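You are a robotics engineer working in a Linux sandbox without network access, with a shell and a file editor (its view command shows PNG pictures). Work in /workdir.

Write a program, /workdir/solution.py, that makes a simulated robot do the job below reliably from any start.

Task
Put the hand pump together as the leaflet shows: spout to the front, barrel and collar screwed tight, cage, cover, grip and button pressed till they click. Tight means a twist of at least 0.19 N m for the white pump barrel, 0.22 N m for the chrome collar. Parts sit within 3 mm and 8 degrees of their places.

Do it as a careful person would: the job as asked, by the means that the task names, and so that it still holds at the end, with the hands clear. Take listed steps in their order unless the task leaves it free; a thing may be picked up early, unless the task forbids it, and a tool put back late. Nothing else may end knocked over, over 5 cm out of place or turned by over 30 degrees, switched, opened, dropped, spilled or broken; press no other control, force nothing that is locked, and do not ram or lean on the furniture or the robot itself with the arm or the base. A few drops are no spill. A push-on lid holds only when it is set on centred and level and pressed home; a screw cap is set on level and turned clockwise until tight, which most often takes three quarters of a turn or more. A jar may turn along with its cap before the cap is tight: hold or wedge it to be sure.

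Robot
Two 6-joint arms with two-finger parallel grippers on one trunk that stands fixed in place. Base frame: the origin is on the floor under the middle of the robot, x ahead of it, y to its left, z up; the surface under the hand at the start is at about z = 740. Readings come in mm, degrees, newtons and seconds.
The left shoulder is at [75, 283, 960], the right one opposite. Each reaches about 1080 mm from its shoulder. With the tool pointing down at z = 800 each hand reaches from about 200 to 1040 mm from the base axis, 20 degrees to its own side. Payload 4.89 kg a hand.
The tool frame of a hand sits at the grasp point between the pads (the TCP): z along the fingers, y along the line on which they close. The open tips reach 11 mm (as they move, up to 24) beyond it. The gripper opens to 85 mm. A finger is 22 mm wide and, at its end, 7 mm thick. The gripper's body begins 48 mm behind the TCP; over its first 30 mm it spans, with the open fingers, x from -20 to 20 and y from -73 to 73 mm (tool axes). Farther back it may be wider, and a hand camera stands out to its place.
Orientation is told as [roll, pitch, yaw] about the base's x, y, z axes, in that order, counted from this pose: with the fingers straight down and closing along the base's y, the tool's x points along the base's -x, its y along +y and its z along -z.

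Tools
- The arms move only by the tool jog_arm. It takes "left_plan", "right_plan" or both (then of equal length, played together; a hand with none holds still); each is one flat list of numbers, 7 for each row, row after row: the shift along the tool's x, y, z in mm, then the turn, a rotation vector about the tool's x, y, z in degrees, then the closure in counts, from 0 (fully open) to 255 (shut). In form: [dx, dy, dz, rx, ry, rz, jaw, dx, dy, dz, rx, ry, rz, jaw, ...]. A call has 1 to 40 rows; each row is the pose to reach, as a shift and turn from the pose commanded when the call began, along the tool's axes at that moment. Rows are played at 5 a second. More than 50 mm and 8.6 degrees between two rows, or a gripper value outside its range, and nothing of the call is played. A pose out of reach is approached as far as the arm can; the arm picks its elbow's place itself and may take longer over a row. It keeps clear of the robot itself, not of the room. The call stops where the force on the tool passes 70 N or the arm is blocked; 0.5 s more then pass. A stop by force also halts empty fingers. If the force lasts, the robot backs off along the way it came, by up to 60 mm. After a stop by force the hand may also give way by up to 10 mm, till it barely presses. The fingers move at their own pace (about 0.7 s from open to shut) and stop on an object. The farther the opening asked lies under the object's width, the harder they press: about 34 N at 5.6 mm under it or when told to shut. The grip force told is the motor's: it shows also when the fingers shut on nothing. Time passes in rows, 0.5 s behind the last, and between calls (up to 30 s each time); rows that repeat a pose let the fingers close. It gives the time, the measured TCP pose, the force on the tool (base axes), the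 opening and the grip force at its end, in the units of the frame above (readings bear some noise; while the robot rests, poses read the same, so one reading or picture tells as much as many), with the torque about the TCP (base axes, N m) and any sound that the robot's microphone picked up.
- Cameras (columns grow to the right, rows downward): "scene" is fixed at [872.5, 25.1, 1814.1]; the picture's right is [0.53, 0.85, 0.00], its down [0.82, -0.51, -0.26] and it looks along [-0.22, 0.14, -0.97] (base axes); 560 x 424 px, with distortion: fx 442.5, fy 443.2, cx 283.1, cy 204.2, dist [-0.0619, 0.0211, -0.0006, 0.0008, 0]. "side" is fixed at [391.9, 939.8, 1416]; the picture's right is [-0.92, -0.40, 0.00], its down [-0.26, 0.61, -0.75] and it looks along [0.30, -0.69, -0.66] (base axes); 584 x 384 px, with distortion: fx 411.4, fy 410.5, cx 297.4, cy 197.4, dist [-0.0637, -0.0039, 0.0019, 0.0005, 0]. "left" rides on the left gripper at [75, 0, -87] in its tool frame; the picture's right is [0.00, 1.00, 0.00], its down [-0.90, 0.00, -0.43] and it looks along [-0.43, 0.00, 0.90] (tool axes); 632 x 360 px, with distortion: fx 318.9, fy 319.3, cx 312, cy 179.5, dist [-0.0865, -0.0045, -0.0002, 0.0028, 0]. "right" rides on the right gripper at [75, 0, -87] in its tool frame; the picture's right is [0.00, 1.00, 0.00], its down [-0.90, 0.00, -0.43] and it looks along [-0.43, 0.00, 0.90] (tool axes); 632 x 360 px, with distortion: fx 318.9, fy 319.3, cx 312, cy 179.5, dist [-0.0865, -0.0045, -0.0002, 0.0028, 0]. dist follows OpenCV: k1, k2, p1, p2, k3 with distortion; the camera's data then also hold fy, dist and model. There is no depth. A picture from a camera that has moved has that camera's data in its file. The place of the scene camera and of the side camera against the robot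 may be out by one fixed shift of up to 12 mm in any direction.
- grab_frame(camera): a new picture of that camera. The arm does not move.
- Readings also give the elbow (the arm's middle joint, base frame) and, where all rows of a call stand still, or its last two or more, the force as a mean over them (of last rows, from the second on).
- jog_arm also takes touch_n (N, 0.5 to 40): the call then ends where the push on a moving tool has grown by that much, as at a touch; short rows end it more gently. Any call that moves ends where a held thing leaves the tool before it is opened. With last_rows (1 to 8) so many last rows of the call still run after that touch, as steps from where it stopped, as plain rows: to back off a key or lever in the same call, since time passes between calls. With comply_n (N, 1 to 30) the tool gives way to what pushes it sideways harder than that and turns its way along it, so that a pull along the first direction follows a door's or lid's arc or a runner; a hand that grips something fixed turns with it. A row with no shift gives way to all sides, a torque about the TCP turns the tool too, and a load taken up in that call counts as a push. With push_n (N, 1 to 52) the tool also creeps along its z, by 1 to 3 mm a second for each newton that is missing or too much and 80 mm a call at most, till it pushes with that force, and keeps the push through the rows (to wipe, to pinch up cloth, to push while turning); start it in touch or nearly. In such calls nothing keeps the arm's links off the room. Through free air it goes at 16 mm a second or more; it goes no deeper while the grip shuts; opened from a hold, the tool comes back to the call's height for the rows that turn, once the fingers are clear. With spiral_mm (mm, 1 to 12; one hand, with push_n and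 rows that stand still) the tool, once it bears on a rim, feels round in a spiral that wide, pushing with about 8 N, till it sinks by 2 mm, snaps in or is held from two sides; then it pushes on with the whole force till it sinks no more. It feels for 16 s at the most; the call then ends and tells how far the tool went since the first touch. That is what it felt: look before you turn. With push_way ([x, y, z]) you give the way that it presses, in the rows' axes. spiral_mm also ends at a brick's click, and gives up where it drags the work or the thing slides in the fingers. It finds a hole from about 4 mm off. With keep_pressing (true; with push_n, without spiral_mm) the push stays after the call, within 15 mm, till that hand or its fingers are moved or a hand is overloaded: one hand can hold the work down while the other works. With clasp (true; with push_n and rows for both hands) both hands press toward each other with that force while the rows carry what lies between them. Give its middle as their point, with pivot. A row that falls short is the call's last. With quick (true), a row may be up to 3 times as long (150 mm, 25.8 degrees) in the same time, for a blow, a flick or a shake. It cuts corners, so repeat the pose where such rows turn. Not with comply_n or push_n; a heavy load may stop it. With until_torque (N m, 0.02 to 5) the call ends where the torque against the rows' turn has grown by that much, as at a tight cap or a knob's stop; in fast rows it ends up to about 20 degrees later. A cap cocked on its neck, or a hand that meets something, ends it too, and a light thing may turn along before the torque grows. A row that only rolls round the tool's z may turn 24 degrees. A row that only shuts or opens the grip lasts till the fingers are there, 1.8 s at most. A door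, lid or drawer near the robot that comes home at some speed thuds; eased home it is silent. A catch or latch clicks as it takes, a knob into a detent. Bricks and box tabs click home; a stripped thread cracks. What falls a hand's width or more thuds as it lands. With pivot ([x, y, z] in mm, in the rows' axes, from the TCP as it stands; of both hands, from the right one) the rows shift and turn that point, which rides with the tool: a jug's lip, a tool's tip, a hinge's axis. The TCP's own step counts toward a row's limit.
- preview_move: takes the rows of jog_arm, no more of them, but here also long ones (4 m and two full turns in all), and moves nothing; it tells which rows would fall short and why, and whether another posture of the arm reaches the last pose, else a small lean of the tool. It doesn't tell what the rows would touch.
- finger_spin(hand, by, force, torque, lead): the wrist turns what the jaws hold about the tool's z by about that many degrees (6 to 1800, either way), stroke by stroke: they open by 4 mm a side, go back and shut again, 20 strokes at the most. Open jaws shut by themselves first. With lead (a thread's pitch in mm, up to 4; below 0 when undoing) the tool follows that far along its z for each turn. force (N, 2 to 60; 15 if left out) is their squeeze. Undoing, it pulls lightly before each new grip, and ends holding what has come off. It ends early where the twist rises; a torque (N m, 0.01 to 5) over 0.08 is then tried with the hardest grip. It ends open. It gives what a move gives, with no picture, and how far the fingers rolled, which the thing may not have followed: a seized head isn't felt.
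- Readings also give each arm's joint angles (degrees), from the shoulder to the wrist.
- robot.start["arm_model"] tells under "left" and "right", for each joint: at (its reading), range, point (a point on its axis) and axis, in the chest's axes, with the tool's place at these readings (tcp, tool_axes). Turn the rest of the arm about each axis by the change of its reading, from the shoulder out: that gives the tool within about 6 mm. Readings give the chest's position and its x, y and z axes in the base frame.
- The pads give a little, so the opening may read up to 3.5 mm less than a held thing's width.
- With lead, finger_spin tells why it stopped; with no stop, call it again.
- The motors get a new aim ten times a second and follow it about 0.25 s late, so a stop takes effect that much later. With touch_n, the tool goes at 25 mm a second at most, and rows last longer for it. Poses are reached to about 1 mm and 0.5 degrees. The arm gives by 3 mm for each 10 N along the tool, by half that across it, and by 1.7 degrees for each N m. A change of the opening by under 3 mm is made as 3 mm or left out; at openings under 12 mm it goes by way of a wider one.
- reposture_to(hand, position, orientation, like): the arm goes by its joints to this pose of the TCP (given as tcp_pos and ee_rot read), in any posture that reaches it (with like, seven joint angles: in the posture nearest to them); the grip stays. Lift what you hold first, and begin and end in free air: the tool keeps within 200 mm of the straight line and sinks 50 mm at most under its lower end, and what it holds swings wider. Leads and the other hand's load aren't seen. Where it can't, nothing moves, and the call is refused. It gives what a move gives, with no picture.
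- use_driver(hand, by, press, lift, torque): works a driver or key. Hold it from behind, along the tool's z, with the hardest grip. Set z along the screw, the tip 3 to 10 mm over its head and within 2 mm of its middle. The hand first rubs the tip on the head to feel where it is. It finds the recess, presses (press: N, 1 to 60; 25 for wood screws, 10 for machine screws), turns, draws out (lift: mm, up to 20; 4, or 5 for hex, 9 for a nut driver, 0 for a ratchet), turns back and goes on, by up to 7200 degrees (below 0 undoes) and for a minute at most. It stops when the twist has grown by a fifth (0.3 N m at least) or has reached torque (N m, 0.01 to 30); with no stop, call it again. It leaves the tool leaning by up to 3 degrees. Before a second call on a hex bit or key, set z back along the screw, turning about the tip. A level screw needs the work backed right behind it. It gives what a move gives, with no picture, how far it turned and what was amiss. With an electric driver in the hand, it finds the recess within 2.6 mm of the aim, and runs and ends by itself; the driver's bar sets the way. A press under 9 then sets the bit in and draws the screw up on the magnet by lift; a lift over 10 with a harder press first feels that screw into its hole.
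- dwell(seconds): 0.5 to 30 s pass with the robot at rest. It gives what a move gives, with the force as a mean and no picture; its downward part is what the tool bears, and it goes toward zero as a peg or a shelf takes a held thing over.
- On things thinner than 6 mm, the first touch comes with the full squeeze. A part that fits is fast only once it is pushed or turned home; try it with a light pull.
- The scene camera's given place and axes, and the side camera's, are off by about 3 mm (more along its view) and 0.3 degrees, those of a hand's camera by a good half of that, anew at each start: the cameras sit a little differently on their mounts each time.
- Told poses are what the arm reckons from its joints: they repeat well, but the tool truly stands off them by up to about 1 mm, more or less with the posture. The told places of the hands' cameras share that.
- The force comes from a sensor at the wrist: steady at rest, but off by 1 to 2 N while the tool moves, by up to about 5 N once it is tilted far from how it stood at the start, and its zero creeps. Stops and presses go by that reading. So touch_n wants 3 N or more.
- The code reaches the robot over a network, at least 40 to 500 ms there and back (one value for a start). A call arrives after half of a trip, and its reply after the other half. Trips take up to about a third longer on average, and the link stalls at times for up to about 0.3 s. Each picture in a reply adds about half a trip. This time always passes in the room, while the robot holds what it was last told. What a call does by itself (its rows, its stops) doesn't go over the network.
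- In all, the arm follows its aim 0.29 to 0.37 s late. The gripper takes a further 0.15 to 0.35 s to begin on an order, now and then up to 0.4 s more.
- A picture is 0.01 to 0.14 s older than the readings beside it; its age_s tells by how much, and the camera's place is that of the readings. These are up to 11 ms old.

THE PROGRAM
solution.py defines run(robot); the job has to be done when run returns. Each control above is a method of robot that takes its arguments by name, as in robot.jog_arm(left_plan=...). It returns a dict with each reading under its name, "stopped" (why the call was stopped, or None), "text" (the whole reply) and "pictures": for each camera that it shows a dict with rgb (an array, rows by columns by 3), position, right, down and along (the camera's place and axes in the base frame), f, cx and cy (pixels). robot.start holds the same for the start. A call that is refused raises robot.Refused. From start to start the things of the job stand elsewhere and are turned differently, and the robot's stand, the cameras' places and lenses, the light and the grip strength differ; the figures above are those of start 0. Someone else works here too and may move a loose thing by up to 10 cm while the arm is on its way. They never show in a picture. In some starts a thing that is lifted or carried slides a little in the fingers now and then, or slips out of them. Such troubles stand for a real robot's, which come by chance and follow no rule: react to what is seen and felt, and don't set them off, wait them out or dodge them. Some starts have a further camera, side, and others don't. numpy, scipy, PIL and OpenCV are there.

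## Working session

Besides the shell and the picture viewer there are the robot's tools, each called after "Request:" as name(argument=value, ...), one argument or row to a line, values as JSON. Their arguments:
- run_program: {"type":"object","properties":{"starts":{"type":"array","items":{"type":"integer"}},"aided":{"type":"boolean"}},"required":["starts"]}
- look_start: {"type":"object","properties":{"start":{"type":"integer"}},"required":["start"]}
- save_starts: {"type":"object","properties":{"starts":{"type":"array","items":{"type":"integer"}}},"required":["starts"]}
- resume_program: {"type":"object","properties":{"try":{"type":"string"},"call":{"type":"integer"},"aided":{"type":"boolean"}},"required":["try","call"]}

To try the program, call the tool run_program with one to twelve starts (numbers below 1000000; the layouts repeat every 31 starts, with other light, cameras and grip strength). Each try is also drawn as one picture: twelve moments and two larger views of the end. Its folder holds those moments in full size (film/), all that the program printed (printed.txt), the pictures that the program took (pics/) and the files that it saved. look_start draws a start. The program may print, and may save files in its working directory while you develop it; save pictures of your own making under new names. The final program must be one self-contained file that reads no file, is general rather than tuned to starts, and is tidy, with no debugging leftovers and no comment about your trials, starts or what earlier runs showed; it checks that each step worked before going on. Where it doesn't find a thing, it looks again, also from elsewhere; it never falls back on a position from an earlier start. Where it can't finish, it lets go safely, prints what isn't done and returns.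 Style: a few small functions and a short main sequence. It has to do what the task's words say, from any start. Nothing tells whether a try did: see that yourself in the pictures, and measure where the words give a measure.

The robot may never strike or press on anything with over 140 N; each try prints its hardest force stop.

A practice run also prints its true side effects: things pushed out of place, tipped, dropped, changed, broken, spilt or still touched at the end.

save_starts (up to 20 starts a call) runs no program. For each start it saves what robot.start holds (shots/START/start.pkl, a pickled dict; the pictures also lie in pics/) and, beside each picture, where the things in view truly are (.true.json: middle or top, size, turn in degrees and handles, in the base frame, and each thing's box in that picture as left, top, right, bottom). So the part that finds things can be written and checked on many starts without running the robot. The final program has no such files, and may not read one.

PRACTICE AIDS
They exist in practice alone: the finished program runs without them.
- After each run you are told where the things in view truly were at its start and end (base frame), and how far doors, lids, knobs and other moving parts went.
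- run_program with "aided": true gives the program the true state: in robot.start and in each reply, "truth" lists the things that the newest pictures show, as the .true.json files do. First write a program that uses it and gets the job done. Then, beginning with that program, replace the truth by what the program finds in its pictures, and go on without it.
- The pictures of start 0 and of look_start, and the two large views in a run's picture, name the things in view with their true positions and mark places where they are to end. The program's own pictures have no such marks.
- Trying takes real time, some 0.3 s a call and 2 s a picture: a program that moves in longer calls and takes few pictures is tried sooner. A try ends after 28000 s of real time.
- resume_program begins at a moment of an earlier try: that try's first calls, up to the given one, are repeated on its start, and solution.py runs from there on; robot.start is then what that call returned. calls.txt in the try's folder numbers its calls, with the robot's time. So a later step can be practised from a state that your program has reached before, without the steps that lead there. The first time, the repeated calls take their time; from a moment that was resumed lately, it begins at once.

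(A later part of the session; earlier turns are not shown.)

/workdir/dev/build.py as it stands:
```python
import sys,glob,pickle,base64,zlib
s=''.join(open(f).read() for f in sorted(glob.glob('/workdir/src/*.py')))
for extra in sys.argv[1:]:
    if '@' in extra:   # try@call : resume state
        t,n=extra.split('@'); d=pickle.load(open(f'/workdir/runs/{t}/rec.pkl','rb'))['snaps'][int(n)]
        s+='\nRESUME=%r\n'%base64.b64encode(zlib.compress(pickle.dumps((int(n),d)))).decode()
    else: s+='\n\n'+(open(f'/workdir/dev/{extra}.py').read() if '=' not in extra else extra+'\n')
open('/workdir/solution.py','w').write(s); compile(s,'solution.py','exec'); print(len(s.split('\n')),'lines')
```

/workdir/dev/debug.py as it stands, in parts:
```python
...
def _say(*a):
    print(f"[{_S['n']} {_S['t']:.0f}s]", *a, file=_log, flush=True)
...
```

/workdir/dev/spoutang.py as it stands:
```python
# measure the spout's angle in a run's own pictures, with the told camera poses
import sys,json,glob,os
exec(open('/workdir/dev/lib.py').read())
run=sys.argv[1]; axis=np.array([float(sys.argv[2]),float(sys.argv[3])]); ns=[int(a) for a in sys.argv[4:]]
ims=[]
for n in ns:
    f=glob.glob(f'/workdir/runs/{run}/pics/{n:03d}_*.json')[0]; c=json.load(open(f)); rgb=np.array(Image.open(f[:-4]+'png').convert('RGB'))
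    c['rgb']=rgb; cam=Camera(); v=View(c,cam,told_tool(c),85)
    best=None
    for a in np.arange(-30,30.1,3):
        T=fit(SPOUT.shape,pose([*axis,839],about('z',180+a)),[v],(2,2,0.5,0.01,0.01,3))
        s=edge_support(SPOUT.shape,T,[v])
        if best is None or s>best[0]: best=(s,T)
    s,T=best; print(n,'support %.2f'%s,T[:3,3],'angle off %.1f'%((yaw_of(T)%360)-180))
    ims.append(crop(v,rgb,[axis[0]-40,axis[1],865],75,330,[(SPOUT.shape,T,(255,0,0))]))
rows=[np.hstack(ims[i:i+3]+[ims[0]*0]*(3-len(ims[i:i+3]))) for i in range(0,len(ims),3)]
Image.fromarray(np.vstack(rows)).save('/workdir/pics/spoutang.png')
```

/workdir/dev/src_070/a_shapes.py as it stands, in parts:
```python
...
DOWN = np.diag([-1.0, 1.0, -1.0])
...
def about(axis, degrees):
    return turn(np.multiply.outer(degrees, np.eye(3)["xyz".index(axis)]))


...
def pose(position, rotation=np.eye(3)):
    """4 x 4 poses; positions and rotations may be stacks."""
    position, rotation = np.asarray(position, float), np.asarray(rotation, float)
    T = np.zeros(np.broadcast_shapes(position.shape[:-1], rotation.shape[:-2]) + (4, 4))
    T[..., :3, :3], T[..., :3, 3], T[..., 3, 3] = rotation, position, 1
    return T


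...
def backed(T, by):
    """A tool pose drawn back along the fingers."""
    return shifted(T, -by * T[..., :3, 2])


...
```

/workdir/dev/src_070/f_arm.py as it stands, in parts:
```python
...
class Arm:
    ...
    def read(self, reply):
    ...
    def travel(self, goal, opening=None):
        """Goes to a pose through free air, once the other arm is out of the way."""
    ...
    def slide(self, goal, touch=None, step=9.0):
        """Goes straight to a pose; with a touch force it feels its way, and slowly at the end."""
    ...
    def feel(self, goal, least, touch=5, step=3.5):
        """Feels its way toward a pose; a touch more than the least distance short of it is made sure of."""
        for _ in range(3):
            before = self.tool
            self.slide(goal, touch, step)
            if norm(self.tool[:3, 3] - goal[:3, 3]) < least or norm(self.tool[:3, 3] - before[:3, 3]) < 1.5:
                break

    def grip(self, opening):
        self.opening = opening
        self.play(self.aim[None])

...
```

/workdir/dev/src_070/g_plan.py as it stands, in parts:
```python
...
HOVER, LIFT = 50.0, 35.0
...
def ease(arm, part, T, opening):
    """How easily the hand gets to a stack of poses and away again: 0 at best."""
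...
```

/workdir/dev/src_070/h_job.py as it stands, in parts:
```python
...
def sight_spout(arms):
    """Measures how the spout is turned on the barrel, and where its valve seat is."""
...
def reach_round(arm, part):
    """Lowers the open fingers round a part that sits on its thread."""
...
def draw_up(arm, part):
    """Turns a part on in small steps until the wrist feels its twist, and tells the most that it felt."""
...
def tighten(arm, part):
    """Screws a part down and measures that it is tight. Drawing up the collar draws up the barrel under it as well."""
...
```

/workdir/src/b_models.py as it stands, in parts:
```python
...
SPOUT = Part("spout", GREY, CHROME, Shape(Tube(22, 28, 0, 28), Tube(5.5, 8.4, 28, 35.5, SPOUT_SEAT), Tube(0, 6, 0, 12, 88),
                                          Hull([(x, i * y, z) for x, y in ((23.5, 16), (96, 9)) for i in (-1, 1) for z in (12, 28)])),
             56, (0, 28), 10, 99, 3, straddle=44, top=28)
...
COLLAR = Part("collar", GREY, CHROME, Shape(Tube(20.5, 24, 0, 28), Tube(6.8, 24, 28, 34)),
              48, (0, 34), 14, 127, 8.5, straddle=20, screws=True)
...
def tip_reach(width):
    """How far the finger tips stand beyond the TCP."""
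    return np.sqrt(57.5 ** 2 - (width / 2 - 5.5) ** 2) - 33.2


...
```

View /workdir/pics/spoutang.png

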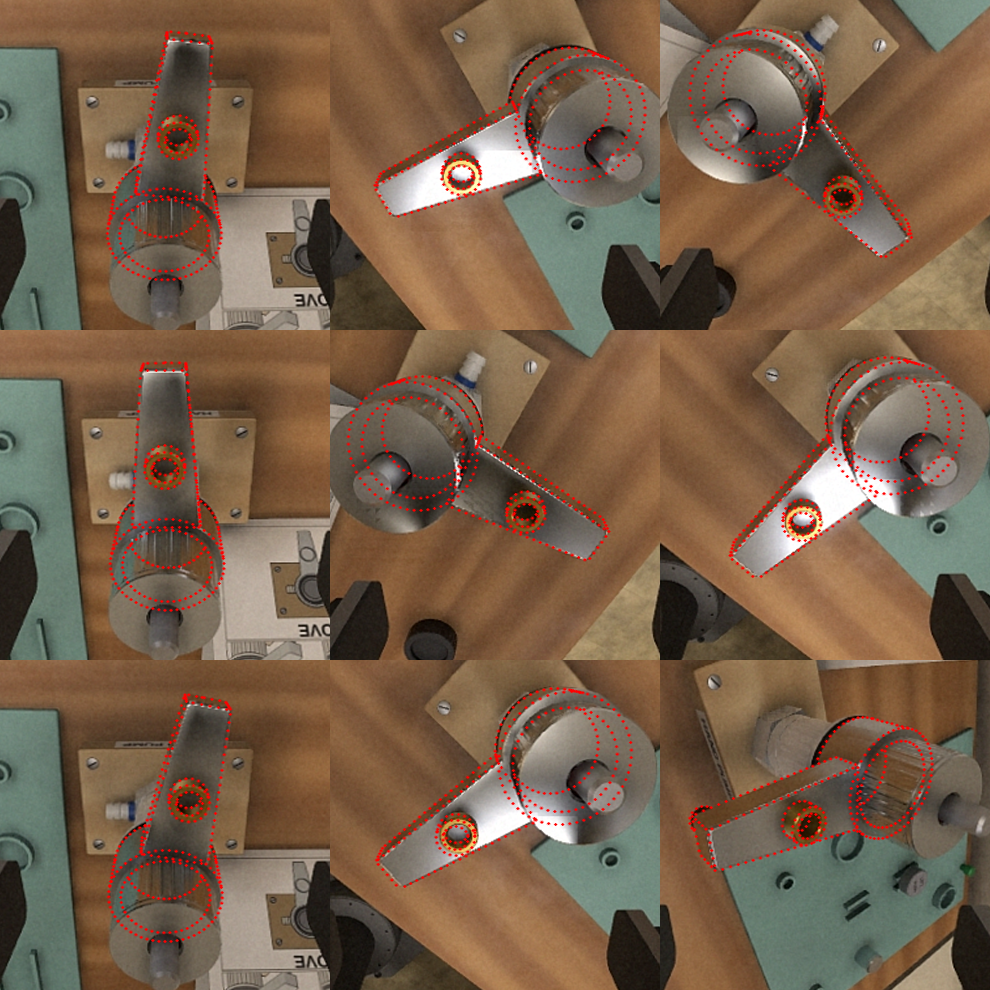

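```bash
cd /workdir; cat dev/debug.py; ls -d runs/*/log.txt | tr '\n' ' '; cat dev/brief.sh
```

```text
import pickle, time, traceback, base64, zlib
np.set_printoptions(precision=1, suppress=True, linewidth=200)
_NAMES = {'blue valve ball':'ball','black gasket':'gasket','chrome spout':'spout','green outlet valve':'valve','orange plunger':'plunger','grey guide bush':'bush','red rod seal':'seal','yellow ball cage':'cage','white pump barrel':'barrel','chrome valve cover':'cover','chrome collar':'collar','black ribbed grip':'grip','grey grip button':'button'}
_S = dict(n=0, t=0.0, truth={}, views=[], snaps={}, last='')
_log = open('log.txt', 'w')
def _say(*a):
    print(f"[{_S['n']} {_S['t']:.0f}s]", *a, file=_log, flush=True)
class _Spy:
    def __init__(s, robot):
        s.robot, s.start, s.Refused = robot, robot.start, robot.Refused
        s.note(robot.start)
    def note(s, r):
        _S['t'] = r.get('t', _S['t'])
        for t in r.get('truth') or []:
            _S['truth'][_NAMES.get(t['name'], t['name'])] = t
    def __getattr__(s, name):
        def call(**kw):
            _S['n'] += 1; _S['last'] = name
            try: r = getattr(s.robot, name)(**kw)
            except s.Refused as e:
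                _say('REFUSED', name, e, kw); raise
            s.note(r)
            if name == 'grab_frame':
                _S['pic'] = dict(r['pictures'][kw['camera']]); _S['pic']['rgb'] = cv2.imencode('.png', _S['pic']['rgb'])[1]
            else:
                side = kw.get('hand') or ('left' if 'left_plan' in kw else 'right')
                opts = {k: v for k, v in kw.items() if 'plan' not in k and k != 'hand'}
                extra = [l for l in r['text'].split('\n') if any(w in l for w in ('heard', 'reach', 'spiral', 'sank', 'felt', 'rolled'))]
                _say('     .', name[:3], side[0], len(kw.get(side + '_plan', [])) // 7, opts or '', np.array(r[side + '_tcp_pos']), np.array(r[side + '_ee_rot']), 'F', np.array(r[side + '_contact_force']), 'w', r[side + '_grip_width'], r[side + '_grasp_force'], 'tz', r[side + '_ft_torque'][2], (r['stopped'] or '')[:110], *extra)
            return r
        return call
def _err(part, T):
    t = _S['truth'].get(part.name)
    c = carry(T, part.shape.middle)
    return f"{part.name} at {c} tilt {tilt(T):.1f}" + (f" err {c - t['centre']} true tilt {t['tilt']}" if t else '')
def _state(arms):
    room = arms[0].room
    return dict(board=room.board, base=room.base, leaflet=room.leaflet, table=room.table, tops=room.tops,
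                fixtures=[([b.corners if isinstance(b, Hull) else (b.inner, b.outer, b.low, b.high) for b in sh.bodies], U) for sh, U in room.fixtures],
                parts={p.name: U for p, U in room.parts.items()}, fitted=[p.name for p in room.fitted],
                arms=[dict(mount=a.camera.mount, tint=a.camera.tint, aim=a.aim, opening=a.opening, load=a.load and (a.load[0].name, a.load[1])) for a in arms])
def _restore(arms, d):
    room = arms[0].room; P = {p.name: p for p in PARTS}
    room.board = d.get('board')
    room.base, room.leaflet, room.table, room.tops = d['base'], d['leaflet'], d['table'], d['tops']
    room.fixtures = [(Shape(*[Tube(*b) if isinstance(b, tuple) else Hull(b) for b in bs]), U) for bs, U in d['fixtures']]
    room.parts = {P[k]: U for k, U in d['parts'].items()}; room.fitted = [P[k] for k in d['fitted']]; room.catches = sum(p.clicks for p in room.fitted)
    for a, e in zip(arms, d['arms']):
        a.camera.mount, a.camera.tint, a.aim, a.opening = e['mount'], e['tint'], e['aim'], e['opening']
        a.load = e['load'] and (P[e['load'][0]], e['load'][1])
def _wrap(name, before=None, after=None):
    if name not in globals(): return
    f = globals()[name]
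    def g(*a, **k):
        if before: before(*a, **k)
        try: r = f(*a, **k)
        except (Trouble, Lost) as e:
            if not hasattr(e, 'told'):
                e.told = True; _say('!! TROUBLE', e, [x.name for x in traceback.extract_tb(e.__traceback__) if x.name != 'g'])
            raise
        if after: after(r, *a, **k)
        return r
    globals()[name] = g
def _look(self, _f=Arm.look):
    v = _f(self)
    _S['views'].append(dict(n=_S['n'], pic=_S['pic'], side=self.side, tool=self.tool, width=self.width, mount=self.camera.mount, tint=self.camera.tint, truth=dict(_S['truth']),
                            parts={p.name: U for p, U in self.room.parts.items()}, load=self.load and (self.load[0].name, self.load[1]), by=[x.name for x in traceback.extract_stack() if x.name != 'g'][-2]))
    return v
Arm.look = _look
def _snap(arms, part):
    _S['snaps'][_S['n']] = _state(arms); _say('==== INSTALL', part.name, 'last', _S['last']); _dump()
def _dump():
    pickle.dump(dict(views=_S['views'], snaps=_S['snaps']), open('rec.pkl', 'wb'))
_wrap('install', _snap)
_wrap('survey', None, lambda r, arms, *a: _say('survey found', len(arms[0].room.parts)))
_wrap('get_bearings', None, lambda r, arms, *a: (_say('bearings', *['\n      ' + _err(p, T) for p, T in arms[0].room.parts.items()]), _S['snaps'].update({_S['n']: _state(arms)})))
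_wrap('sight_in', None, lambda r, arm, *a: _say('axis', arm.side, r[:3, 3].round(2).tolist(), 'yaw %.2f' % departure(r, np.eye(4))[5], 'mount', departure(arm.camera.mount, CAMERA).round(2).tolist()))
_wrap('locate', None, lambda r, arms, part, *a: _say('located', _err(part, arms[0].room.parts[part])))
_wrap('examine', None, lambda r, part, *a: _say('  examine %.2f' % r[0], _err(part, r[1])))
_wrap('sight_spout', None, lambda r, arms: _say('spout yaw %.1f' % r, 'seat', carry(arms[0].room.parts[SPOUT], [SPOUT_SEAT, 0, 0]), _S['truth'].get('spout', {}).get('yaw')))
_wrap('make_room'); _wrap('fetch'); _wrap('move')
def _review(self, views, _f=Room.review):
    old = dict(self.parts); r = _f(self, views)
    if r: _say("REVIEW tall gone", [p.name for p in r])
    for p, T in self.parts.items():
        if T is not old.get(p): _say('REVIEW moved', _err(p, T))
    return r
Room.review = _review
_wrap('pick', lambda arm, part, grasp, *a: _say('pick', arm.side, part.name, 'lean %.0f tool tilt %.0f' % (180 - tilt(grasp), 180 - tilt(arm.room.parts[part] @ grasp)), grasp[:3, 3]))
_wrap('check_hold', lambda arm, *a: _S.update(held=arm.load[1]), lambda r, arm, *a: _say('  hold', _err(arm.load[0], arm.tool @ arm.load[1]), 'changed', departure(arm.load[1], _S['held'])))
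_wrap('set_down', lambda arm, place: _say('set_down', arm.side, place[:3, 3], 'tilt %.0f' % tilt(place)))
_wrap('seat', lambda arm, part: _say('seat', part.name), lambda r, arm, part: _say('seated', part.name, arm.load and departure(arm.tool @ arm.load[1], arm.room.home(part))[:3]))
_wrap('tighten', lambda arm, part: _say('tighten', part.name))
_wrap('push_home', None, lambda r, arm, part: _say('PUSHED', part.name, '%.1f' % arm.room.standoff(part), 'clicked', arm.clicked))
_wrap('recover', lambda arm: _say('recover', arm.side))
RESUME = None
ONLY = None
_run = run
def run(robot):
    robot = _Spy(robot)
    try:
        if RESUME:
            n, d = pickle.loads(zlib.decompress(base64.b64decode(RESUME))); _S['n'] = n
            globals()['get_bearings'] = lambda arms: _restore(arms, d)
            if d['fitted']: globals()['make_room'] = lambda arms: None
            globals()['install'] = (lambda f: lambda arms, part: None if part in arms[0].room.fitted else f(arms, part))(install)
        if ONLY:
            def stop(arms, part, f=install):
                if PARTS.index(part) > [p.name for p in PARTS].index(ONLY): raise SystemExit
                f(arms, part)
            globals()['install'] = stop
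        _run(robot)
    except SystemExit:
        pass
    except BaseException:
        _say(traceback.format_exc()); raise
    finally:
        _say('END cpu', round(time.process_time())); _dump()
runs/020_start0/log.txt runs/020_start1/log.txt runs/021_start0/log.txt runs/022_start0/log.txt runs/023_start0/log.txt runs/023_start1/log.txt runs/023_start2/log.txt runs/023_start3/log.txt runs/024_start13/log.txt runs/024_start14/log.txt runs/024_start20/log.txt runs/024_start29/log.txt runs/024_start4/log.txt runs/024_start8/log.txt runs/024_start9/log.txt runs/025_start0/log.txt runs/025_start12/log.txt runs/025_start13/log.txt runs/025_start14/log.txt runs/025_start20/log.txt runs/025_start25/log.txt runs/025_start26/log.txt runs/025_start27/log.txt runs/025_start29/log.txt runs/025_start4/log.txt runs/026_start29/log.txt runs/026_start31/log.txt runs/026_start39/log.txt runs/026_start40/log.txt runs/026_start44/log.txt runs/026_start45/log.txt runs/026_start48/log.txt runs/026_start51/log.txt runs/026_start54/log.txt runs/026_start59/log.txt runs/027_start0/log.txt runs/028_start0/log.txt runs/028_start1/log.txt runs/028_start2/log.txt runs/028_start3/log.txt runs/028_start7/log.txt runs/028_start8/log.txt runs/029_start10/log.txt runs/029_start11/log.txt runs/029_start12/log.txt runs/029_start13/log.txt runs/029_start14/log.txt runs/029_start15/log.txt runs/029_start16/log.txt runs/029_start17/log.txt runs/029_start18/log.txt runs/029_start19/log.txt runs/029_start8/log.txt runs/029_start9/log.txt runs/030_start9/log.txt runs/031_start9/log.txt runs/032_start11/log.txt runs/032_start15/log.txt runs/032_start16/log.txt runs/032_start4/log.txt runs/032_start5/log.txt runs/032_start6/log.txt runs/033_start18/log.txt runs/033_start20/log.txt runs/033_start21/log.txt runs/033_start22/log.txt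 runs/033_start23/log.txt runs/033_start24/log.txt runs/033_start25/log.txt runs/033_start26/log.txt runs/034_start23/log.txt runs/035_start23/log.txt runs/036_start23/log.txt runs/037_start103/log.txt runs/037_start107/log.txt runs/037_start112/log.txt runs/037_start120/log.txt runs/037_start121/log.txt runs/037_start122/log.txt runs/037_start123/log.txt runs/037_start24/log.txt runs/038_start124/log.txt runs/038_start125/log.txt runs/038_start126/log.txt runs/038_start127/log.txt runs/038_start131/log.txt runs/038_start132/log.txt runs/038_start133/log.txt runs/038_start137/log.txt runs/040_start1012/log.txt runs/040_start1015/log.txt runs/040_start1018/log.txt runs/040_start126/log.txt runs/040_start131/log.txt runs/040_start24/log.txt runs/041_start131/log.txt runs/042_start131/log.txt runs/043_start1015/log.txt runs/043_start1018/log.txt runs/043_start103/log.txt runs/043_start112/log.txt runs/043_start120/log.txt runs/043_start13/log.txt runs/043_start131/log.txt runs/043_start22/log.txt runs/044_start10/log.txt runs/044_start107/log.txt runs/044_start14/log.txt runs/044_start23/log.txt runs/044_start24/log.txt runs/044_start25/log.txt runs/044_start5/log.txt runs/044_start6/log.txt runs/045_start6/log.txt runs/046_start6/log.txt runs/047_start6/log.txt runs/048_start6/log.txt runs/050_start1/log.txt runs/050_start12/log.txt runs/050_start18/log.txt runs/050_start2017/log.txt runs/050_start22/log.txt runs/050_start24/log.txt runs/050_start3/log.txt runs/050_start7/log.txt runs/051_start12/log.txt runs/051_start18/log.txt runs/051_start22/log.txt runs/051_start29/log.txt runs/051_start3/log.txt runs/051_start7/log.txt runs/053_start2026/log.txt runs/054_start12/log.txt runs/054_start2024/log.txt runs/054_start31/log.txt runs/054_start40/log.txt runs/054_start54/log.txt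 runs/054_start59/log.txt runs/055_start13/log.txt runs/055_start18/log.txt runs/055_start23/log.txt runs/055_start3/log.txt runs/055_start7/log.txt runs/055_start9/log.txt runs/058_start2034/log.txt runs/058_start2036/log.txt runs/058_start2044/log.txt runs/069_start2047/log.txt runs/069_start2048/log.txt runs/069_start2049/log.txt runs/069_start2050/log.txt runs/069_start2051/log.txt runs/069_start2052/log.txt #!/bin/sh
# brief.sh RUNPREFIX : key lines
for d in runs/$1*; do echo "== $d"; grep -E 'TROUBLE|REVIEW|REFUSED|Traceback|Error|survey found|spout yaw|END' $d/log.txt | cut -c1-170; echo "   pushed:" $(grep PUSHED $d/log.txt | awk '{printf "%s:%s%s ", $4,$5,($7=="True"?"c":"")}'); done
```

```bash
cd /workdir; f=$(ls runs/069*/log.txt | head -1); echo $f; grep -n "finger_spin\|sight_spout\|true_spout\|tight" $f | cut -c1-260 | head -30; cat dev/t_twist.py
```

```text
runs/069_start2047/log.txt
173:[173 485s] tighten barrel
459:[434 1178s] tighten collar
def _peek(arm):
    arm.robot.grab_frame(camera='left'); t=_S['truth']
    return '/'.join('%.0f'%t[k]['yaw'] for k in (('barrel','collar','spout') if COLLAR in arm.room.fitted else ('barrel',)))
def _read(self, reply, _f=Arm.read):
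    _f(self, reply); self.tz = reply[self.side+'_ft_torque'][2]
Arm.read=_read
def tighten(arm, part):
    grasp = from_above(arm.room.home(part), part.tips, part.width)
    arm.travel(backed(grasp, HOVER), opening_for(part) + 6)
    _say('TW', part.name, 'before', _peek(arm))
    arm.feel(grasp, 2, step=9)
    ok = screw(arm, part, 720)
    _say('TW', part.name, 'spun', ok, _peek(arm))
    arm.travel(backed(grasp, HOVER), opening_for(part) + 6)
    arm.feel(grasp, 2, step=9)
    zero = arm.tz
    arm.grip(part.width - 14); y0=arm.tool
    line = ['grip %.2f %s' % (arm.tz - zero, _peek(arm))]
    for k in range(24):
        arm.play((arm.aim @ pose([0, 0, 0], about('z', 1.2)))[None])
        line.append('%.1f:%.2f:%s' % (departure(arm.tool, y0)[5], arm.tz - zero, _peek(arm)))
        if abs(arm.tz - zero) > (0.5 if part is BARREL else 0.4): break
    arm.grip(opening_for(part) + 6)
    _say('TW', part.name, *line, 'open', _peek(arm))
    arm.slide(backed(arm.aim, HOVER - 10))
    if part is COLLAR:
        sight_spout([arm, arm.other]); raise SystemExit
```

```bash
cd /workdir; for d in runs/03[2378]_* runs/04[34]_* runs/069*; do [ -f $d/log.txt ] && echo "$(basename $d): $(grep 'spout yaw' $d/log.txt | awk '{printf "%s(%s) ", $5, $NF}') | $(grep -A400 'seat collar' $d/log.txt | grep ' fin ' | sed 's/.*fingers rolled: //' | awk '{printf "%s ", $1}')"; done; grep -h "TW" runs/040*/log.txt | cut -c1-420; ls runs/069_start2047; ls dev
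```

```text
032_start11: -4.5(-93.0) 0.4(-88.0) -0.8(-89.0)  | 980.0 112.0 
032_start15: -0.7(-89.0) -0.9(-90.0)  | 980.0 112.0 
032_start16: -0.9(-90.0) -4.2(-92.0)  | 980.0 106.0 
032_start4: -1.8(-90.0) 0.1(-88.0) 0.1(-89.0)  | 980.0 122.0 
032_start5: -2.1(-90.0) -0.3(-89.0) -0.6(-89.0)  | 980.0 105.0 
032_start6: -1.9(-90.0) -1.1(-89.0) -1.4(-90.0)  | 980.0 124.0 
033_start18: -2.1(-90.0) -0.9(-89.0) -0.8(-89.0)  | 980.0 105.0 
033_start20: -4.2(-93.0) -0.2(-88.0) -0.0(-89.0)  | 980.0 115.0 
033_start21: -2.5(-91.0) -0.5(-89.0) -0.8(-89.0)  | 980.0 126.0 
033_start22: -1.0(-89.0) -0.9(-90.0)  | 980.0 108.0 
033_start23:  | 
033_start24: -2.6(-91.0) -0.6(-89.0) -3.1(-91.0)  | 980.0 113.0 
033_start25: -2.9(-91.0) -0.5(-89.0) -0.6(-89.0)  | 980.0 123.0 
033_start26: -1.8(-90.0) 0.5(-88.0) 0.3(-88.0)  | 980.0 106.0 
037_start103: -2.5(-91.0) -0.6(-89.0) -0.8(-89.0)  | 890.0 211.0 
037_start107: -2.9(-91.0) 0.0(-88.0) 1.6(-87.0)  | 980.0 105.0 
037_start112: -2.9(-91.0) -0.4(-89.0) -1.1(-89.0)  | 980.0 115.0 
037_start120: -0.9(-89.0) -0.6(-89.0)  | 980.0 109.0 
037_start121: -2.7(-91.0) -0.3(-88.0) 0.7(-88.0)  | 980.0 115.0 
037_start122: -2.4(-91.0) -0.7(-89.0) -1.3(-90.0)  | 980.0 104.0 
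037_start123: -1.0(-90.0) -1.2(-89.0)  | 980.0 111.0 
037_start24: -1.1(-90.0) -3.4(-92.0)  | 980.0 113.0 
038_start124: -4.6(-94.0) -0.5(-90.0) -2.9(-92.0)  | 980.0 110.0 13.0 
038_start125: -2.3(-91.0) 0.6(-89.0) -1.8(-91.0)  | 980.0 114.0 0.0 
038_start126: -2.5(-91.0) -0.0(-89.0) 1.3(-87.0)  | 980.0 103.0 0.0 
038_start127: -0.5(-90.0) -2.1(-91.0)  | 980.0 110.0 8.0 
038_start131: -2.5(-91.0) -0.4(-90.0) -0.4(-90.0)  | 980.0 104.0 0.0 
038_start132: -2.3(-92.0) 0.2(-89.0) 0.8(-88.0)  | 980.0 107.0 0.0 
038_start133: -2.3(-91.0) -0.5(-90.0) 0.1(-89.0)  | 980.0 125.0 0.0 
038_start137: -1.6(-91.0) -0.3(-89.0) -1.7(-91.0)  | 980.0 113.0 6.0 
043_start1015: -0.8(-91.0) -0.9(-91.0)  | 980.0 106.0 
043_start1018: -0.9(-91.0) -1.2(-91.0)  | 980.0 106.0 
043_start103: -2.7(-92.0) -0.4(-90.0) -0.6(-90.0)  | 980.0 111.0 
043_start112: -3.4(-93.0) 0.2(-89.0) 0.1(-89.0)  | 980.0 109.0 
043_start120: -2.6(-92.0) -0.6(-90.0) -1.0(-91.0)  | 880.0 216.0 
043_start13: -1.1(-90.0) -0.6(-90.0) -0.4(-90.0)  | 980.0 108.0 
043_start131: -1.6(-91.0) -0.2(-89.0) -0.4(-89.0)  | 980.0 111.0 
043_start22: -1.4(-91.0) 0.2(-89.0) -0.1(-90.0)  | 980.0 113.0 
044_start10: -2.0(-91.0) -0.3(-90.0) -0.6(-90.0)  | 980.0 111.0 
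044_start107: -3.4(-93.0) -0.6(-90.0) -0.6(-90.0)  | 980.0 105.0 
044_start14: -3.9(-94.0) -0.1(-89.0) -1.5(-90.0)  | 870.0 225.0 
044_start23: -0.7(-90.0) -1.1(-91.0)  | 980.0 108.0 
044_start24: -2.2(-91.0) -1.0(-90.0) -1.1(-90.0)  | 980.0 124.0 
044_start25: -1.8(-91.0) 0.1(-89.0) 0.2(-89.0)  | 980.0 113.0 
044_start5: -1.2(-91.0) -0.2(-89.0) -0.1(-90.0)  | 980.0 105.0 
044_start6: -1.5(-91.0) 0.2(-89.0) -0.0(-89.0)  | 980.0 111.0 
069_start2047: -1.4(None) 0.2(None) 0.2(None)  | 980.0 110.0 
069_start2048: -1.8(None) -0.3(None) -0.7(None)  | 980.0 125.0 
069_start2049: -2.9(None) -0.5(None) -1.0(None)  | 980.0 123.0 
069_start2050: -2.1(None) -0.5(None) -0.7(None)  | 980.0 109.0 
069_start2051: -2.3(None) -0.1(None) -0.3(None)  | 980.0 109.0 
069_start2052: -1.5(None) 0.1(None) -0.8(None)  | 880.0 211.0 
[143 378s] TW barrel before 3
[147 409s] TW barrel spun True -94
[159 420s] TW barrel grip -0.01 -94 -0.7:0.34:-95 -1.8:0.33:-96 -2.5:0.63:-96 open -96
[347 914s] TW collar before -96/26/-89
[351 937s] TW collar spun True -96/-83/-89
[371 954s] TW collar grip -0.01 -96/-83/-89 -0.5:0.30:-96/-83/-89 -2.0:0.22:-96/-83/-89 -3.5:0.09:-96/-83/-89 -4.6:0.06:-96/-83/-89 -6.0:0.04:-96/-83/-89 -6.4:0.34:-96/-83/-89 -7.5:0.54:-96/-83/-90 open -96/-83/-89
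[125 330s] TW barrel before -4
[129 352s] TW barrel spun True -102
[137 362s] TW barrel grip 0.01 -102 -0.1:0.61:-102 open -102
[332 865s] TW collar before -102/26/-90
[336 888s] TW collar spun True -102/-86/-90
[344 898s] TW collar grip -0.01 -102/-86/-90 -0.4:0.49:-102/-87/-90 open -102/-86/-90
[164 457s] TW barrel before 145
[168 480s] TW barrel spun True 43
[176 492s] TW barrel grip 0.00 43 -0.1:0.58:43 open 43
[368 1027s] TW collar before 43/135/-90
[372 1062s] TW collar spun True 43/-103/-90
[380 1073s] TW collar grip 0.02 43/-103/-90 -0.4:0.61:43/-104/-91 open 43/-104/-91
[154 455s] TW barrel before -9
[158 480s] TW barrel spun True -110
[172 497s] TW barrel grip 0.01 -110 -0.9:0.35:-111 -1.9:0.35:-111 -3.5:0.21:-111 -4.1:0.51:-111 open -111
[397 1138s] TW collar before -111/46/-89
[401 1162s] TW collar spun True -110/-72/-89
[409 1175s] TW collar grip 0.01 -110/-72/-89 -0.8:0.41:-111/-73/-89 open -111/-73/-89
[145 396s] TW barrel before 32
[149 419s] TW barrel spun True -68
[159 431s] TW barrel grip 0.00 -68 -0.5:0.44:-69 -0.8:0.96:-69 open -69
[349 938s] TW collar before -69/-136/-90
[353 960s] TW collar spun True -69/100/-90
[367 974s] TW collar grip -0.01 -69/100/-90 -1.0:-0.01:-69/100/-90 -2.0:-0.03:-69/100/-90 -2.6:0.39:-69/100/-90 -3.5:0.57:-69/100/-90 open -69/100/-90
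[182 498s] TW barrel before -11
[186 522s] TW barrel spun True -112
[204 543s] TW barrel grip 0.00 -112 -0.4:0.33:-112 -1.7:0.31:-112 -3.2:0.29:-112 -4.2:0.27:-112 -5.2:0.31:-112 -6.1:0.65:-112 open -112
[393 1069s] TW collar before -112/25/-89
[397 1093s] TW collar spun True -112/-86/-89
[405 1105s] TW collar grip -0.01 -112/-86/-89 -0.2:0.41:-112/-86/-89 open -112/-86/-89
calls.txt
film
film.png
log.txt
pics
printed.txt
rec.pkl
solution.py
align.py
att.py
base0.py
brief.sh
btn.pkl
btn_data.py
btn_ev.py
btn_ev2.py
build.py
byp.sh
cal0.pkl
crops.py
data.py
dbg_close.py
debug.py
ed.py
ends.pkl
ends_data.py
ends_ev.py
ends_ev2.py
ends_sum.py
ev_close.py
ev_gasket.py
ev_hold.py
ev_survey.py
ev_vac.py
ev_vac2.py
final_039.py
final_049.py
final_052.py
final_056.py
final_070.py
fit0.py
flip_mock.py
flip_mock2.py
lib.py
mem.py
mkrooms.py
mock.py
mocklib.py
over.py
par.sh
probe.py
quick.py
rims.py
rooms
seatfit.py
seatfit2.py
seats.py
show.py
spout_ev.py
spout_fit.py
spout_fit2.py
spoutang.py
src_028
src_031
src_032
src_037
src_038
src_039
src_049
src_051
src_052
src_056
src_070
survey_test.py
t_flip.py
t_gasket.py
t_grip.py
t_look.py
t_moved.py
t_onesurvey.py
t_seal.py
t_seal2.py
t_spout.py
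t_tight.py
t_torque.py
t_twist.py
t_wedge.py
tcrops.py
truth.py
viz.py
```

```bash
cd /workdir; cat dev/t_spout.py; grep -v "^\[.*      \. jog" runs/031_start9/log.txt | cut -c1-330 | tail -60; grep -n "INSTALL" runs/069*/log.txt | grep -E "collar|valve"; cat runs/069*/printed.txt
```

```text
def _yaws(arm):
    arm.robot.grab_frame(camera='scene'); t=_S['truth']
    return [t[k]['yaw'] for k in ('barrel','spout','collar')]
true_spout=lambda arms: None
def tighten(arm, part):
    room=arm.room
    arm.room.parts[part], arm.load = arm.room.home(part), None
    for by in (300,300,200,100,100):
        arm.read(arm.robot.finger_spin(hand=arm.side, by=by, force=30, lead=2, torque=0.45)); arm.aim=arm.tool; arm.opening=arm.width
        _say('after spin',_yaws(arm))
    goal=pose(np.r_[room.base[:2,3],arm.aim[2,3]],about('z',30.)@DOWN); arm.play(arm.leg(arm.aim,goal)); arm.grip(30)
    for k in range(28):
        d=8 if k<7 else 3
        r = arm.robot.jog_arm(left_plan=[0, 0, d/180, 0, 0, d, 165] * 3); arm.read(r); arm.aim=arm.tool
        _say('step', np.round(r['left_ee_rot'][2], 1), 'tz %.3f' % r['left_ft_torque'][2], _yaws(arm))
        if abs(r['left_ft_torque'][2])>0.6: break
    arm.grip(70); _say('open',_yaws(arm)); arm.slide(backed(arm.aim,50))
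    room.fitted.append(part); arms=[arm,arm.other]
    sight_spout(arms)
    grasps = pose([82, 0, 14 + tip_reach(20)], about("z", [0.0, 180]) @ DOWN)
    grasp = grasps[np.argmax(ease(arm, SPOUT, room.parts[SPOUT] @ grasps, 34))]
    S=room.parts[SPOUT]
    arm.travel(backed(S @ grasp, HOVER), 34); arm.feel(S @ grasp, 2); arm.grip(12)
    for k in range(1,10):
        arm.slide(S@pose([0,0,0],about('z',1.0*k))@grasp); r=arm.robot.dwell(seconds=0.5)
        F=np.array(r['left_contact_force']); a=(arm.tool[:3,3]-room.base[:3,3])/1000
        _say('turn',k,'tz %.3f'%(r['left_ft_torque'][2]+np.cross(a,F)[2]),_yaws(arm))
    arm.grip(34); arm.slide(backed(arm.aim,50)); _say('end',_yaws(arm)); sight_spout(arms)
    raise SystemExit
[331 940s]   examine 0.57 collar at [832.7  24.9 765. ] tilt 0.0 err [-0.3 -0.1 -0. ] true tilt 0
[331 940s]   examine 0.56 collar at [832.7  24.9 765. ] tilt 0.0 err [-0.3 -0.1 -0. ] true tilt 0
[331 940s] located collar at [832.7  24.9 765. ] tilt 0.0 err [-0.3 -0.1 -0. ] true tilt 0
[331 940s] pick left collar lean 0 tool tilt 0 [ 0.   0.  35.2]
[337 955s] seat collar
[339 960s]   hold collar at [793.4 179.8 959.5] tilt 0.1 err [-0.6 -0.2  0.5] true tilt 0 changed [0. 0. 0. 0. 0. 0.]
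[341 966s] seated collar [-0.1  0.   6.3]
[342 987s]      . fin l 0 {'by': 300, 'force': 30, 'lead': 2, 'torque': 0.45} [794.2 179.9 907.1] [   0.1   -0.1 -119.8] F [0.2 0.  0.8] w 70.6 0.1  fingers rolled: 300.0
[343 987s] after spin [-116.0, -89.0, -7.0]
[344 1018s]      . fin l 0 {'by': 300, 'force': 30, 'lead': 2, 'torque': 0.45} [794.  179.8 906.6] [  0.4  -0.2 -59.6] F [0.4 0.4 1. ] w 70.6 0.0  fingers rolled: 300.0
[345 1018s] after spin [-116.0, -91.0, 53.0]
[346 1038s]      . fin l 0 {'by': 200, 'force': 30, 'lead': 2, 'torque': 0.45} [793.6 179.9 906. ] [  0.7  -0.3 -79.5] F [0.4 0.  1. ] w 70.6 0.1  fingers rolled: 200.0
[347 1038s] after spin [-116.0, -92.0, -147.0]
[348 1056s]      . fin l 0 {'by': 100, 'force': 30, 'lead': 2, 'torque': 0.45} [793.4 179.2 906. ] [   0.7    0.1 -119.5] F [-0.5 -0.4  0.8] w 70.6 0.0  fingers rolled: 100.0
[349 1056s] after spin [-116.0, -92.0, 112.0]
[350 1072s]      . fin l 0 {'by': 100, 'force': 30, 'lead': 2, 'torque': 0.45} [793.9 180.  905.9] [   0.8    0.6 -159.1] F [ 0.1 -0.1 -0.4] w 70.6 0.0  fingers rolled: 100.0
[351 1072s] after spin [-116.0, -92.0, 12.0]
[356 1082s] step 22.1 tz 0.030 [-116.0, -92.0, 5.0]
[358 1083s] step 14.1 tz 0.010 [-116.0, -92.0, -3.0]
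[360 1085s] step 6.0 tz 0.000 [-116.0, -92.0, -11.0]
[362 1086s] step -2.0 tz 0.000 [-116.0, -92.0, -19.0]
[364 1088s] step -10.1 tz 0.030 [-116.0, -92.0, -27.0]
[366 1090s] step -17.9 tz 0.010 [-116.0, -92.0, -35.0]
[368 1091s] step -26.0 tz 0.030 [-116.0, -92.0, -43.0]
[370 1093s] step -29.0 tz 0.030 [-116.0, -92.0, -46.0]
[372 1094s] step -32.0 tz 0.040 [-116.0, -92.0, -49.0]
[374 1096s] step -35.1 tz 0.010 [-116.0, -92.0, -52.0]
[376 1098s] step -38.0 tz 0.040 [-116.0, -92.0, -55.0]
[378 1099s] step -41.0 tz 0.020 [-116.0, -92.0, -58.0]
[380 1101s] step -44.1 tz 0.080 [-116.0, -92.0, -61.0]
[382 1103s] step -46.7 tz 0.110 [-116.0, -92.0, -64.0]
[384 1104s] step -49.7 tz 0.170 [-116.0, -92.0, -67.0]
[386 1106s] step -52.4 tz 0.290 [-116.0, -92.0, -69.0]
[388 1107s] step -55.6 tz 0.350 [-118.0, -94.0, -72.0]
[390 1109s] step -58.4 tz 0.490 [-119.0, -95.0, -75.0]
[392 1111s] step -61.0 tz 0.590 [-119.0, -95.0, -77.0]
[394 1112s] step -63.9 tz 0.760 [-119.0, -95.0, -79.0]
[396 1114s] open [-119.0, -95.0, -79.0]
[404 1130s] spout yaw -5.3 seat [739.2 183.3 839. ] -95.0
[409 1142s]      . dwe r 0 {'seconds': 0.5} [ 521.4 -540.9 1060.1] [0.2 0.1 0.2] F [-0.3  0.3  1. ] w 14.8 0.1 
[410 1142s] turn 1 tz -0.342 [-118.0, -95.0, -79.0]
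[412 1144s]      . dwe r 0 {'seconds': 0.5} [ 521.3 -541.  1060.1] [0.2 0.1 0.2] F [-0.2  0.4  0.7] w 14.8 0.1 
[413 1144s] turn 2 tz -0.281 [-117.0, -93.0, -77.0]
[415 1147s]      . dwe r 0 {'seconds': 0.5} [ 521.4 -541.  1060.1] [0.2 0.1 0.2] F [-0.2  0.6  0.9] w 14.8 0.0 
[416 1147s] turn 3 tz -0.308 [-116.0, -92.0, -77.0]
[418 1150s]      . dwe r 0 {'seconds': 0.5} [ 521.3 -540.9 1060.1] [0.2 0.1 0.2] F [-0.5  0.3  0.8] w 14.8 0.2 
[419 1150s] turn 4 tz -0.311 [-115.0, -91.0, -76.0]
[421 1152s]      . dwe r 0 {'seconds': 0.5} [ 521.3 -540.9 1060.1] [0.2 0.1 0.2] F [-0.3  0.5  1. ] w 14.8 0.1 
[422 1152s] turn 5 tz -0.350 [-114.0, -90.0, -75.0]
[424 1154s]      . dwe r 0 {'seconds': 0.5} [ 521.3 -540.9 1060.1] [0.2 0.1 0.2] F [-0.3  0.4  0.8] w 14.8 0.1 
[425 1154s] turn 6 tz -0.375 [-113.0, -89.0, -73.0]
[427 1157s]      . dwe r 0 {'seconds': 0.5} [ 521.4 -540.9 1060.1] [0.2 0.1 0.2] F [-0.3  0.4  0.9] w 14.8 0.1 
[428 1157s] turn 7 tz -0.378 [-112.0, -88.0, -72.0]
[430 1160s]      . dwe r 0 {'seconds': 0.5} [ 521.3 -540.9 1060.1] [0.2 0.1 0.2] F [-0.4  0.4  1. ] w 14.8 0.2 
[431 1160s] turn 8 tz -0.275 [-111.0, -87.0, -71.0]
[433 1162s]      . dwe r 0 {'seconds': 0.5} [ 521.3 -541.  1060.1] [0.2 0.1 0.2] F [-0.6  0.3  0.8] w 14.8 0.1 
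[434 1162s] turn 9 tz -0.292 [-110.0, -86.0, -70.0]
[437 1166s] end [-110.0, -86.0, -70.0]
[444 1182s] spout yaw 3.0 seat [739.4 175.2 839. ] -86.0
[444 1182s] END cpu 8
runs/069_start2047/log.txt:415:[390 1002s] ==== INSTALL collar last jog_arm
runs/069_start2047/log.txt:485:[461 1248s] ==== INSTALL valve last grab_frame
runs/069_start2048/log.txt:435:[408 958s] ==== INSTALL collar last jog_arm
runs/069_start2048/log.txt:496:[470 1186s] ==== INSTALL valve last grab_frame
runs/069_start2049/log.txt:331:[309 705s] ==== INSTALL collar last jog_arm
runs/069_start2049/log.txt:399:[383 955s] ==== INSTALL valve last grab_frame
runs/069_start2050/log.txt:410:[384 1081s] ==== INSTALL collar last jog_arm
runs/069_start2050/log.txt:472:[447 1341s] ==== INSTALL valve last grab_frame
runs/069_start2051/log.txt:379:[354 855s] ==== INSTALL collar last jog_arm
runs/069_start2051/log.txt:445:[421 1096s] ==== INSTALL valve last grab_frame
runs/069_start2052/log.txt:471:[439 1120s] ==== INSTALL collar last jog_arm
runs/069_start2052/log.txt:531:[500 1351s] ==== INSTALL valve last grab_frame
The barrel is tight at 0.48 N m.
The collar is tight at 0.54 N m.
the fingers did not get the grip
The pump is put together.
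The barrel is tight at 0.49 N m.
the fingers did not get the bush
The collar is tight at 0.71 N m.
The pump is put together.
The barrel is tight at 0.81 N m.
The collar is tight at 0.52 N m.
The pump is put together.
The barrel is tight at 0.51 N m.
The collar is tight at 0.59 N m.
The pump is put together.
The barrel is tight at 0.61 N m.
The collar is tight at 0.56 N m.
The pump is put together.
the barrel slipped out of the fingers
The barrel is tight at 0.76 N m.
The collar is tight at 0.76 N m.
The pump is put together.
```

```bash
cd /workdir; cat > dev/t_lead.py <<'EOF'
def _yaws(arm):
    arm.robot.grab_frame(camera='scene'); t=_S['truth']
    return [t.get(k,{}).get('yaw') for k in ('barrel','spout','collar')]
def _swing(arms, goal, steps):
    arm=arms[0]; room=arm.room
    now=sight_spout(arms)
    grasps = pose([82, 0, 14 + tip_reach(20)], about("z", [0.0, 180]) @ DOWN)
    grasp = grasps[np.argmax(ease(arm, SPOUT, room.parts[SPOUT] @ grasps, 34))]
    S=room.parts[SPOUT]
    arm.travel(backed(S @ grasp, HOVER), 34); arm.feel(S @ grasp, 2)
    r0=arm.robot.dwell(seconds=0.5); arm.grip(18)
    for k in range(1,steps+1):
        arm.slide(S@pose([0,0,0],about('z',(goal-now)*k/steps))@grasp); r=arm.robot.dwell(seconds=0.5)
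        F=np.array(r['left_contact_force'])-r0['left_contact_force']; a=(arm.tool[:3,3]-room.base[:3,3])/1000
        _say('TURN %.1f'%((goal-now)*k/steps),'F',F,'tz %.3f'%(r['left_ft_torque'][2]-r0['left_ft_torque'][2]+np.cross(a,F)[2]),_yaws(arm))
    arm.grip(34); arm.slide(backed(arm.aim,50)); _say('TURN end',_yaws(arm))
def true_spout(arms):
    left=arms[0]
    _say('TURN start',_yaws(left))
    _swing(arms, 10, 2); sight_spout(arms)
    tighten(left, COLLAR); _say('TURN tight',_yaws(left))
    _swing(arms, 0, 10); sight_spout(arms)
    reach_round(left, COLLAR); _say('TURN drawn', draw_up(left, COLLAR), _yaws(left)); sight_spout(arms)
    raise SystemExit
EOF
python3 dev/build.py debug t_lead 069_start2049@309
```

```text
1919 lines
```

Request:
resume_program(
  try="069_start2049",
  call=309,
  aided=true,
)

```text
start 2049: the program ran to its end; ended at 1315 s after 44 calls; force stops 0; side effects: none; picture: runs/076_start2049/film.png
truly, at the start (base frame, mm): blue valve ball middle [688.0, 325.0, 748.0], turned -30.0 degrees; black gasket middle [740.0, 249.0, 742.0], turned 96.0 degrees; chrome spout middle [732.0, 482.0, 758.0], turned -104.0 degrees; green outlet valve middle [935.0, -28.0, 757.0], turned -166.0 degrees; orange plunger middle [915.0, -118.0, 797.0], turned 53.0 degrees; grey guide bush middle [677.0, 26.0, 748.0], turned -36.0 degrees; red rod seal middle [717.0, -104.0, 750.0], turned -172.0 degrees; yellow ball cage middle [769.0, -15.0, 759.0], turned -67.0 degrees; white pump barrel middle [824.0, 370.0, 785.0], turned -92.0 degrees; chrome valve cover middle [826.0, -203.0, 751.0], turned 162.0 degrees; chrome collar middle [895.0, 44.0, 765.0], turned -94.0 degrees; black ribbed grip middle [733.0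, 386.0, 750.0], turned -83.0 degrees; grey grip button middle [894.0, -37.0, 763.0], turned -94.0 degrees; hand pump leaflet middle [976.0, 418.0, 873.0], turned -87.0 degrees
truly, at the end (base frame, mm): blue valve ball middle [844.0, 180.0, 809.0], turned -30.0 degrees; black gasket middle [843.0, 180.0, 837.0], turned -147.0 degrees; chrome spout middle [815.0, 200.0, 857.0], turned -125.0 degrees; green outlet valve middle [935.0, -28.0, 757.0], turned -166.0 degrees; orange plunger middle [844.0, 180.0, 871.0], turned 67.0 degrees; grey guide bush middle [845.0, 180.0, 881.0], turned -13.0 degrees; red rod seal middle [844.0, 180.0, 892.0], turned -135.0 degrees; yellow ball cage middle [844.0, 180.0, 811.0], turned -41.0 degrees; white pump barrel middle [844.0, 180.0, 835.0], turned -98.0 degrees; chrome valve cover middle [826.0, -203.0, 751.0], turned 162.0 degrees; chrome collar middle [895.0, 44.0, 765.0], turned -94.0 degrees; black ribbed grip middle [733.0, 386.0, 750.0], turned -83.0 degrees; grey grip button middle [894.0, -37.0, 763.0], turned -94.0 degrees; red outlet valve middle [729.0, 745.0, 758.0], turned -90.0 degrees; white hose elbow middle [789.0, 699.0, 769.0], turned -90.0 degrees; blue inlet valve middle [729.0, 800.0, 758.0], turned -90.0 degrees
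the barrel does not screw down
the barrel does not screw down
the barrel does not screw down
the barrel does not screw down
the barrel does not screw down
the barrel does not screw down
the barrel does not screw down
the barrel does not screw down
the barrel does not screw down
the barrel does not screw down
Stopped: the barrel does not screw down. Not done: collar, valve, cover, grip, button
```

```bash
cd /workdir; python3 - <<'EOF'
s=open('dev/debug.py').read()
a="            globals()['install'] = (lambda f: lambda arms, part: None if part in arms[0].room.fitted else f(arms, part))(install)\n"
b=a+"            globals()['tighten'] = (lambda f: lambda arm, part, *a: None if part.name in d['fitted'] else f(arm, part, *a))(tighten)\n"
assert a in s; open('dev/debug.py','w').write(s.replace(a,b))
EOF
python3 dev/build.py debug t_lead 069_start2049@309
```

```text
1920 lines
```

Request:
resume_program(
  try="069_start2049",
  call=309,
  aided=true,
)

```text
start 2049: the program ran to its end; ended at 1044 s after 144 calls; force stops 0; side effects: none; picture: runs/077_start2049/film.png
truly, at the start (base frame, mm): blue valve ball middle [688.0, 325.0, 748.0], turned -30.0 degrees; black gasket middle [740.0, 249.0, 742.0], turned 96.0 degrees; chrome spout middle [732.0, 482.0, 758.0], turned -104.0 degrees; green outlet valve middle [935.0, -28.0, 757.0], turned -166.0 degrees; orange plunger middle [915.0, -118.0, 797.0], turned 53.0 degrees; grey guide bush middle [677.0, 26.0, 748.0], turned -36.0 degrees; red rod seal middle [717.0, -104.0, 750.0], turned -172.0 degrees; yellow ball cage middle [769.0, -15.0, 759.0], turned -67.0 degrees; white pump barrel middle [824.0, 370.0, 785.0], turned -92.0 degrees; chrome valve cover middle [826.0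, -203.0, 751.0], turned 162.0 degrees; chrome collar middle [895.0, 44.0, 765.0], turned -94.0 degrees; black ribbed grip middle [733.0, 386.0, 750.0], turned -83.0 degrees; grey grip button middle [894.0, -37.0, 763.0], turned -94.0 degrees; hand pump leaflet middle [976.0, 418.0, 873.0], turned -87.0 degrees
truly, at the end (base frame, mm): black gasket middle [845.0, 181.0, 837.0], turned 82.0 degrees; chrome spout middle [810.0, 179.0, 857.0], turned -88.0 degrees; green outlet valve middle [935.0, -28.0, 757.0], turned -166.0 degrees; orange plunger middle [844.0, 180.0, 871.0], turned 67.0 degrees; grey guide bush middle [844.0, 180.0, 881.0], turned -13.0 degrees; white pump barrel middle [844.0, 180.0, 835.0], turned -98.0 degrees; chrome valve cover middle [826.0, -203.0, 751.0], turned 162.0 degrees; chrome collar middle [844.0, 180.0, 884.0], turned -95.0 degrees; black ribbed grip middle [733.0, 386.0, 750.0], turned -83.0 degrees; grey grip button middle [894.0, -37.0, 763.0], turned -94.0 degrees; small draining board middle [860.0, -29.0, 750.0], turned -94.0 degrees; hand pump leaflet middle [976.0, 418.0, 873.0], turned -87.0 degrees
The collar is tight at 0.50 N m.
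```

```bash
cd /workdir; grep -E "TURN|spout yaw|TROUBLE|heard| fin " runs/077_start2049/log.txt | cut -c1-250
```

```text
[340 842s]      . fin l 0 {'by': 980, 'force': 30, 'torque': 0.45, 'lead': 2} [843.9 180.5 903.2] [  0.4  -0.7 -80.1] F [0.2 1.  1.2] w 69.5 0.2 tz 0.01  fingers rolled: 980.0
[347 856s] TURN start [-98.0, -93.0, 25.0]
[354 870s] spout yaw -3.0 seat [788.2 181.7 838.5] -93.0
[361 885s] TURN 6.5 F [-1.5  2.5  0.6] tz -0.043 [-98.0, -87.0, 25.0]
[364 887s] TURN 13.0 F [-0.9  2.3 -0.5] tz -0.070 [-98.0, -80.0, 25.0]
[367 890s] TURN end [-98.0, -79.0, 25.0]
[374 905s] spout yaw 10.6 seat [789.1 169.  838.8] -79.0
[377 931s]      . fin l 0 {'by': 720, 'force': 30, 'torque': 0.45, 'lead': 2} [843.9 180.2 901.8] [  0.   -0.2 -72.2] F [-0.4  1.   0.1] w 70.5 0.1 tz 0.01 the twist at the wrist rose to the torque asked for fingers rolled: 117.0
[387 946s] TURN tight [-98.0, -80.0, -88.0]
[394 960s] spout yaw 10.2 seat [789.  169.2 839. ] -80.0
[401 975s] TURN -1.0 F [ 2.6 -3.5  0.2] tz 0.463 [-98.0, -80.0, -88.0]
[404 977s] TURN -2.0 F [ 1.4 -7.2  0.1] tz 0.713 [-98.0, -80.0, -88.0]
[407 979s] TURN -3.1 F [  3.5 -14.7   0.1] tz 1.271 [-98.0, -80.0, -89.0]
[410 982s] TURN -4.1 F [  7.4 -25.9   0.4] tz 2.041 [-98.0, -80.0, -89.0]
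[413 984s] TURN -5.1 F [  9.2 -35.3  -0.5] tz 2.768 [-98.0, -81.0, -89.0]
[416 986s] TURN -6.1 F [  9.5 -41.1  -0.7] tz 3.039 [-98.0, -83.0, -92.0]
[419 988s] TURN -7.2 F [  6.7 -43.7  -0.3] tz 3.192 [-98.0, -85.0, -93.0]
[422 991s] TURN -8.2 F [  5.7 -43.3   0.4] tz 3.142 [-98.0, -86.0, -94.0]
[425 993s] TURN -9.2 F [  6.5 -44.1   0.3] tz 3.214 [-98.0, -87.0, -95.0]
[428 995s] TURN -10.2 F [  5.8 -46.    0.1] tz 3.333 [-98.0, -88.0, -95.0]
[431 998s] TURN end [-98.0, -88.0, -95.0]
[438 1014s] spout yaw 1.6 seat [787.9 178.6 838.8] -88.0
[446 1029s] TURN drawn 0.7999999999999999 [-98.0, -88.0, -95.0]
[453 1044s] spout yaw 1.8 seat [788.  178.5 838.8] -88.0
```

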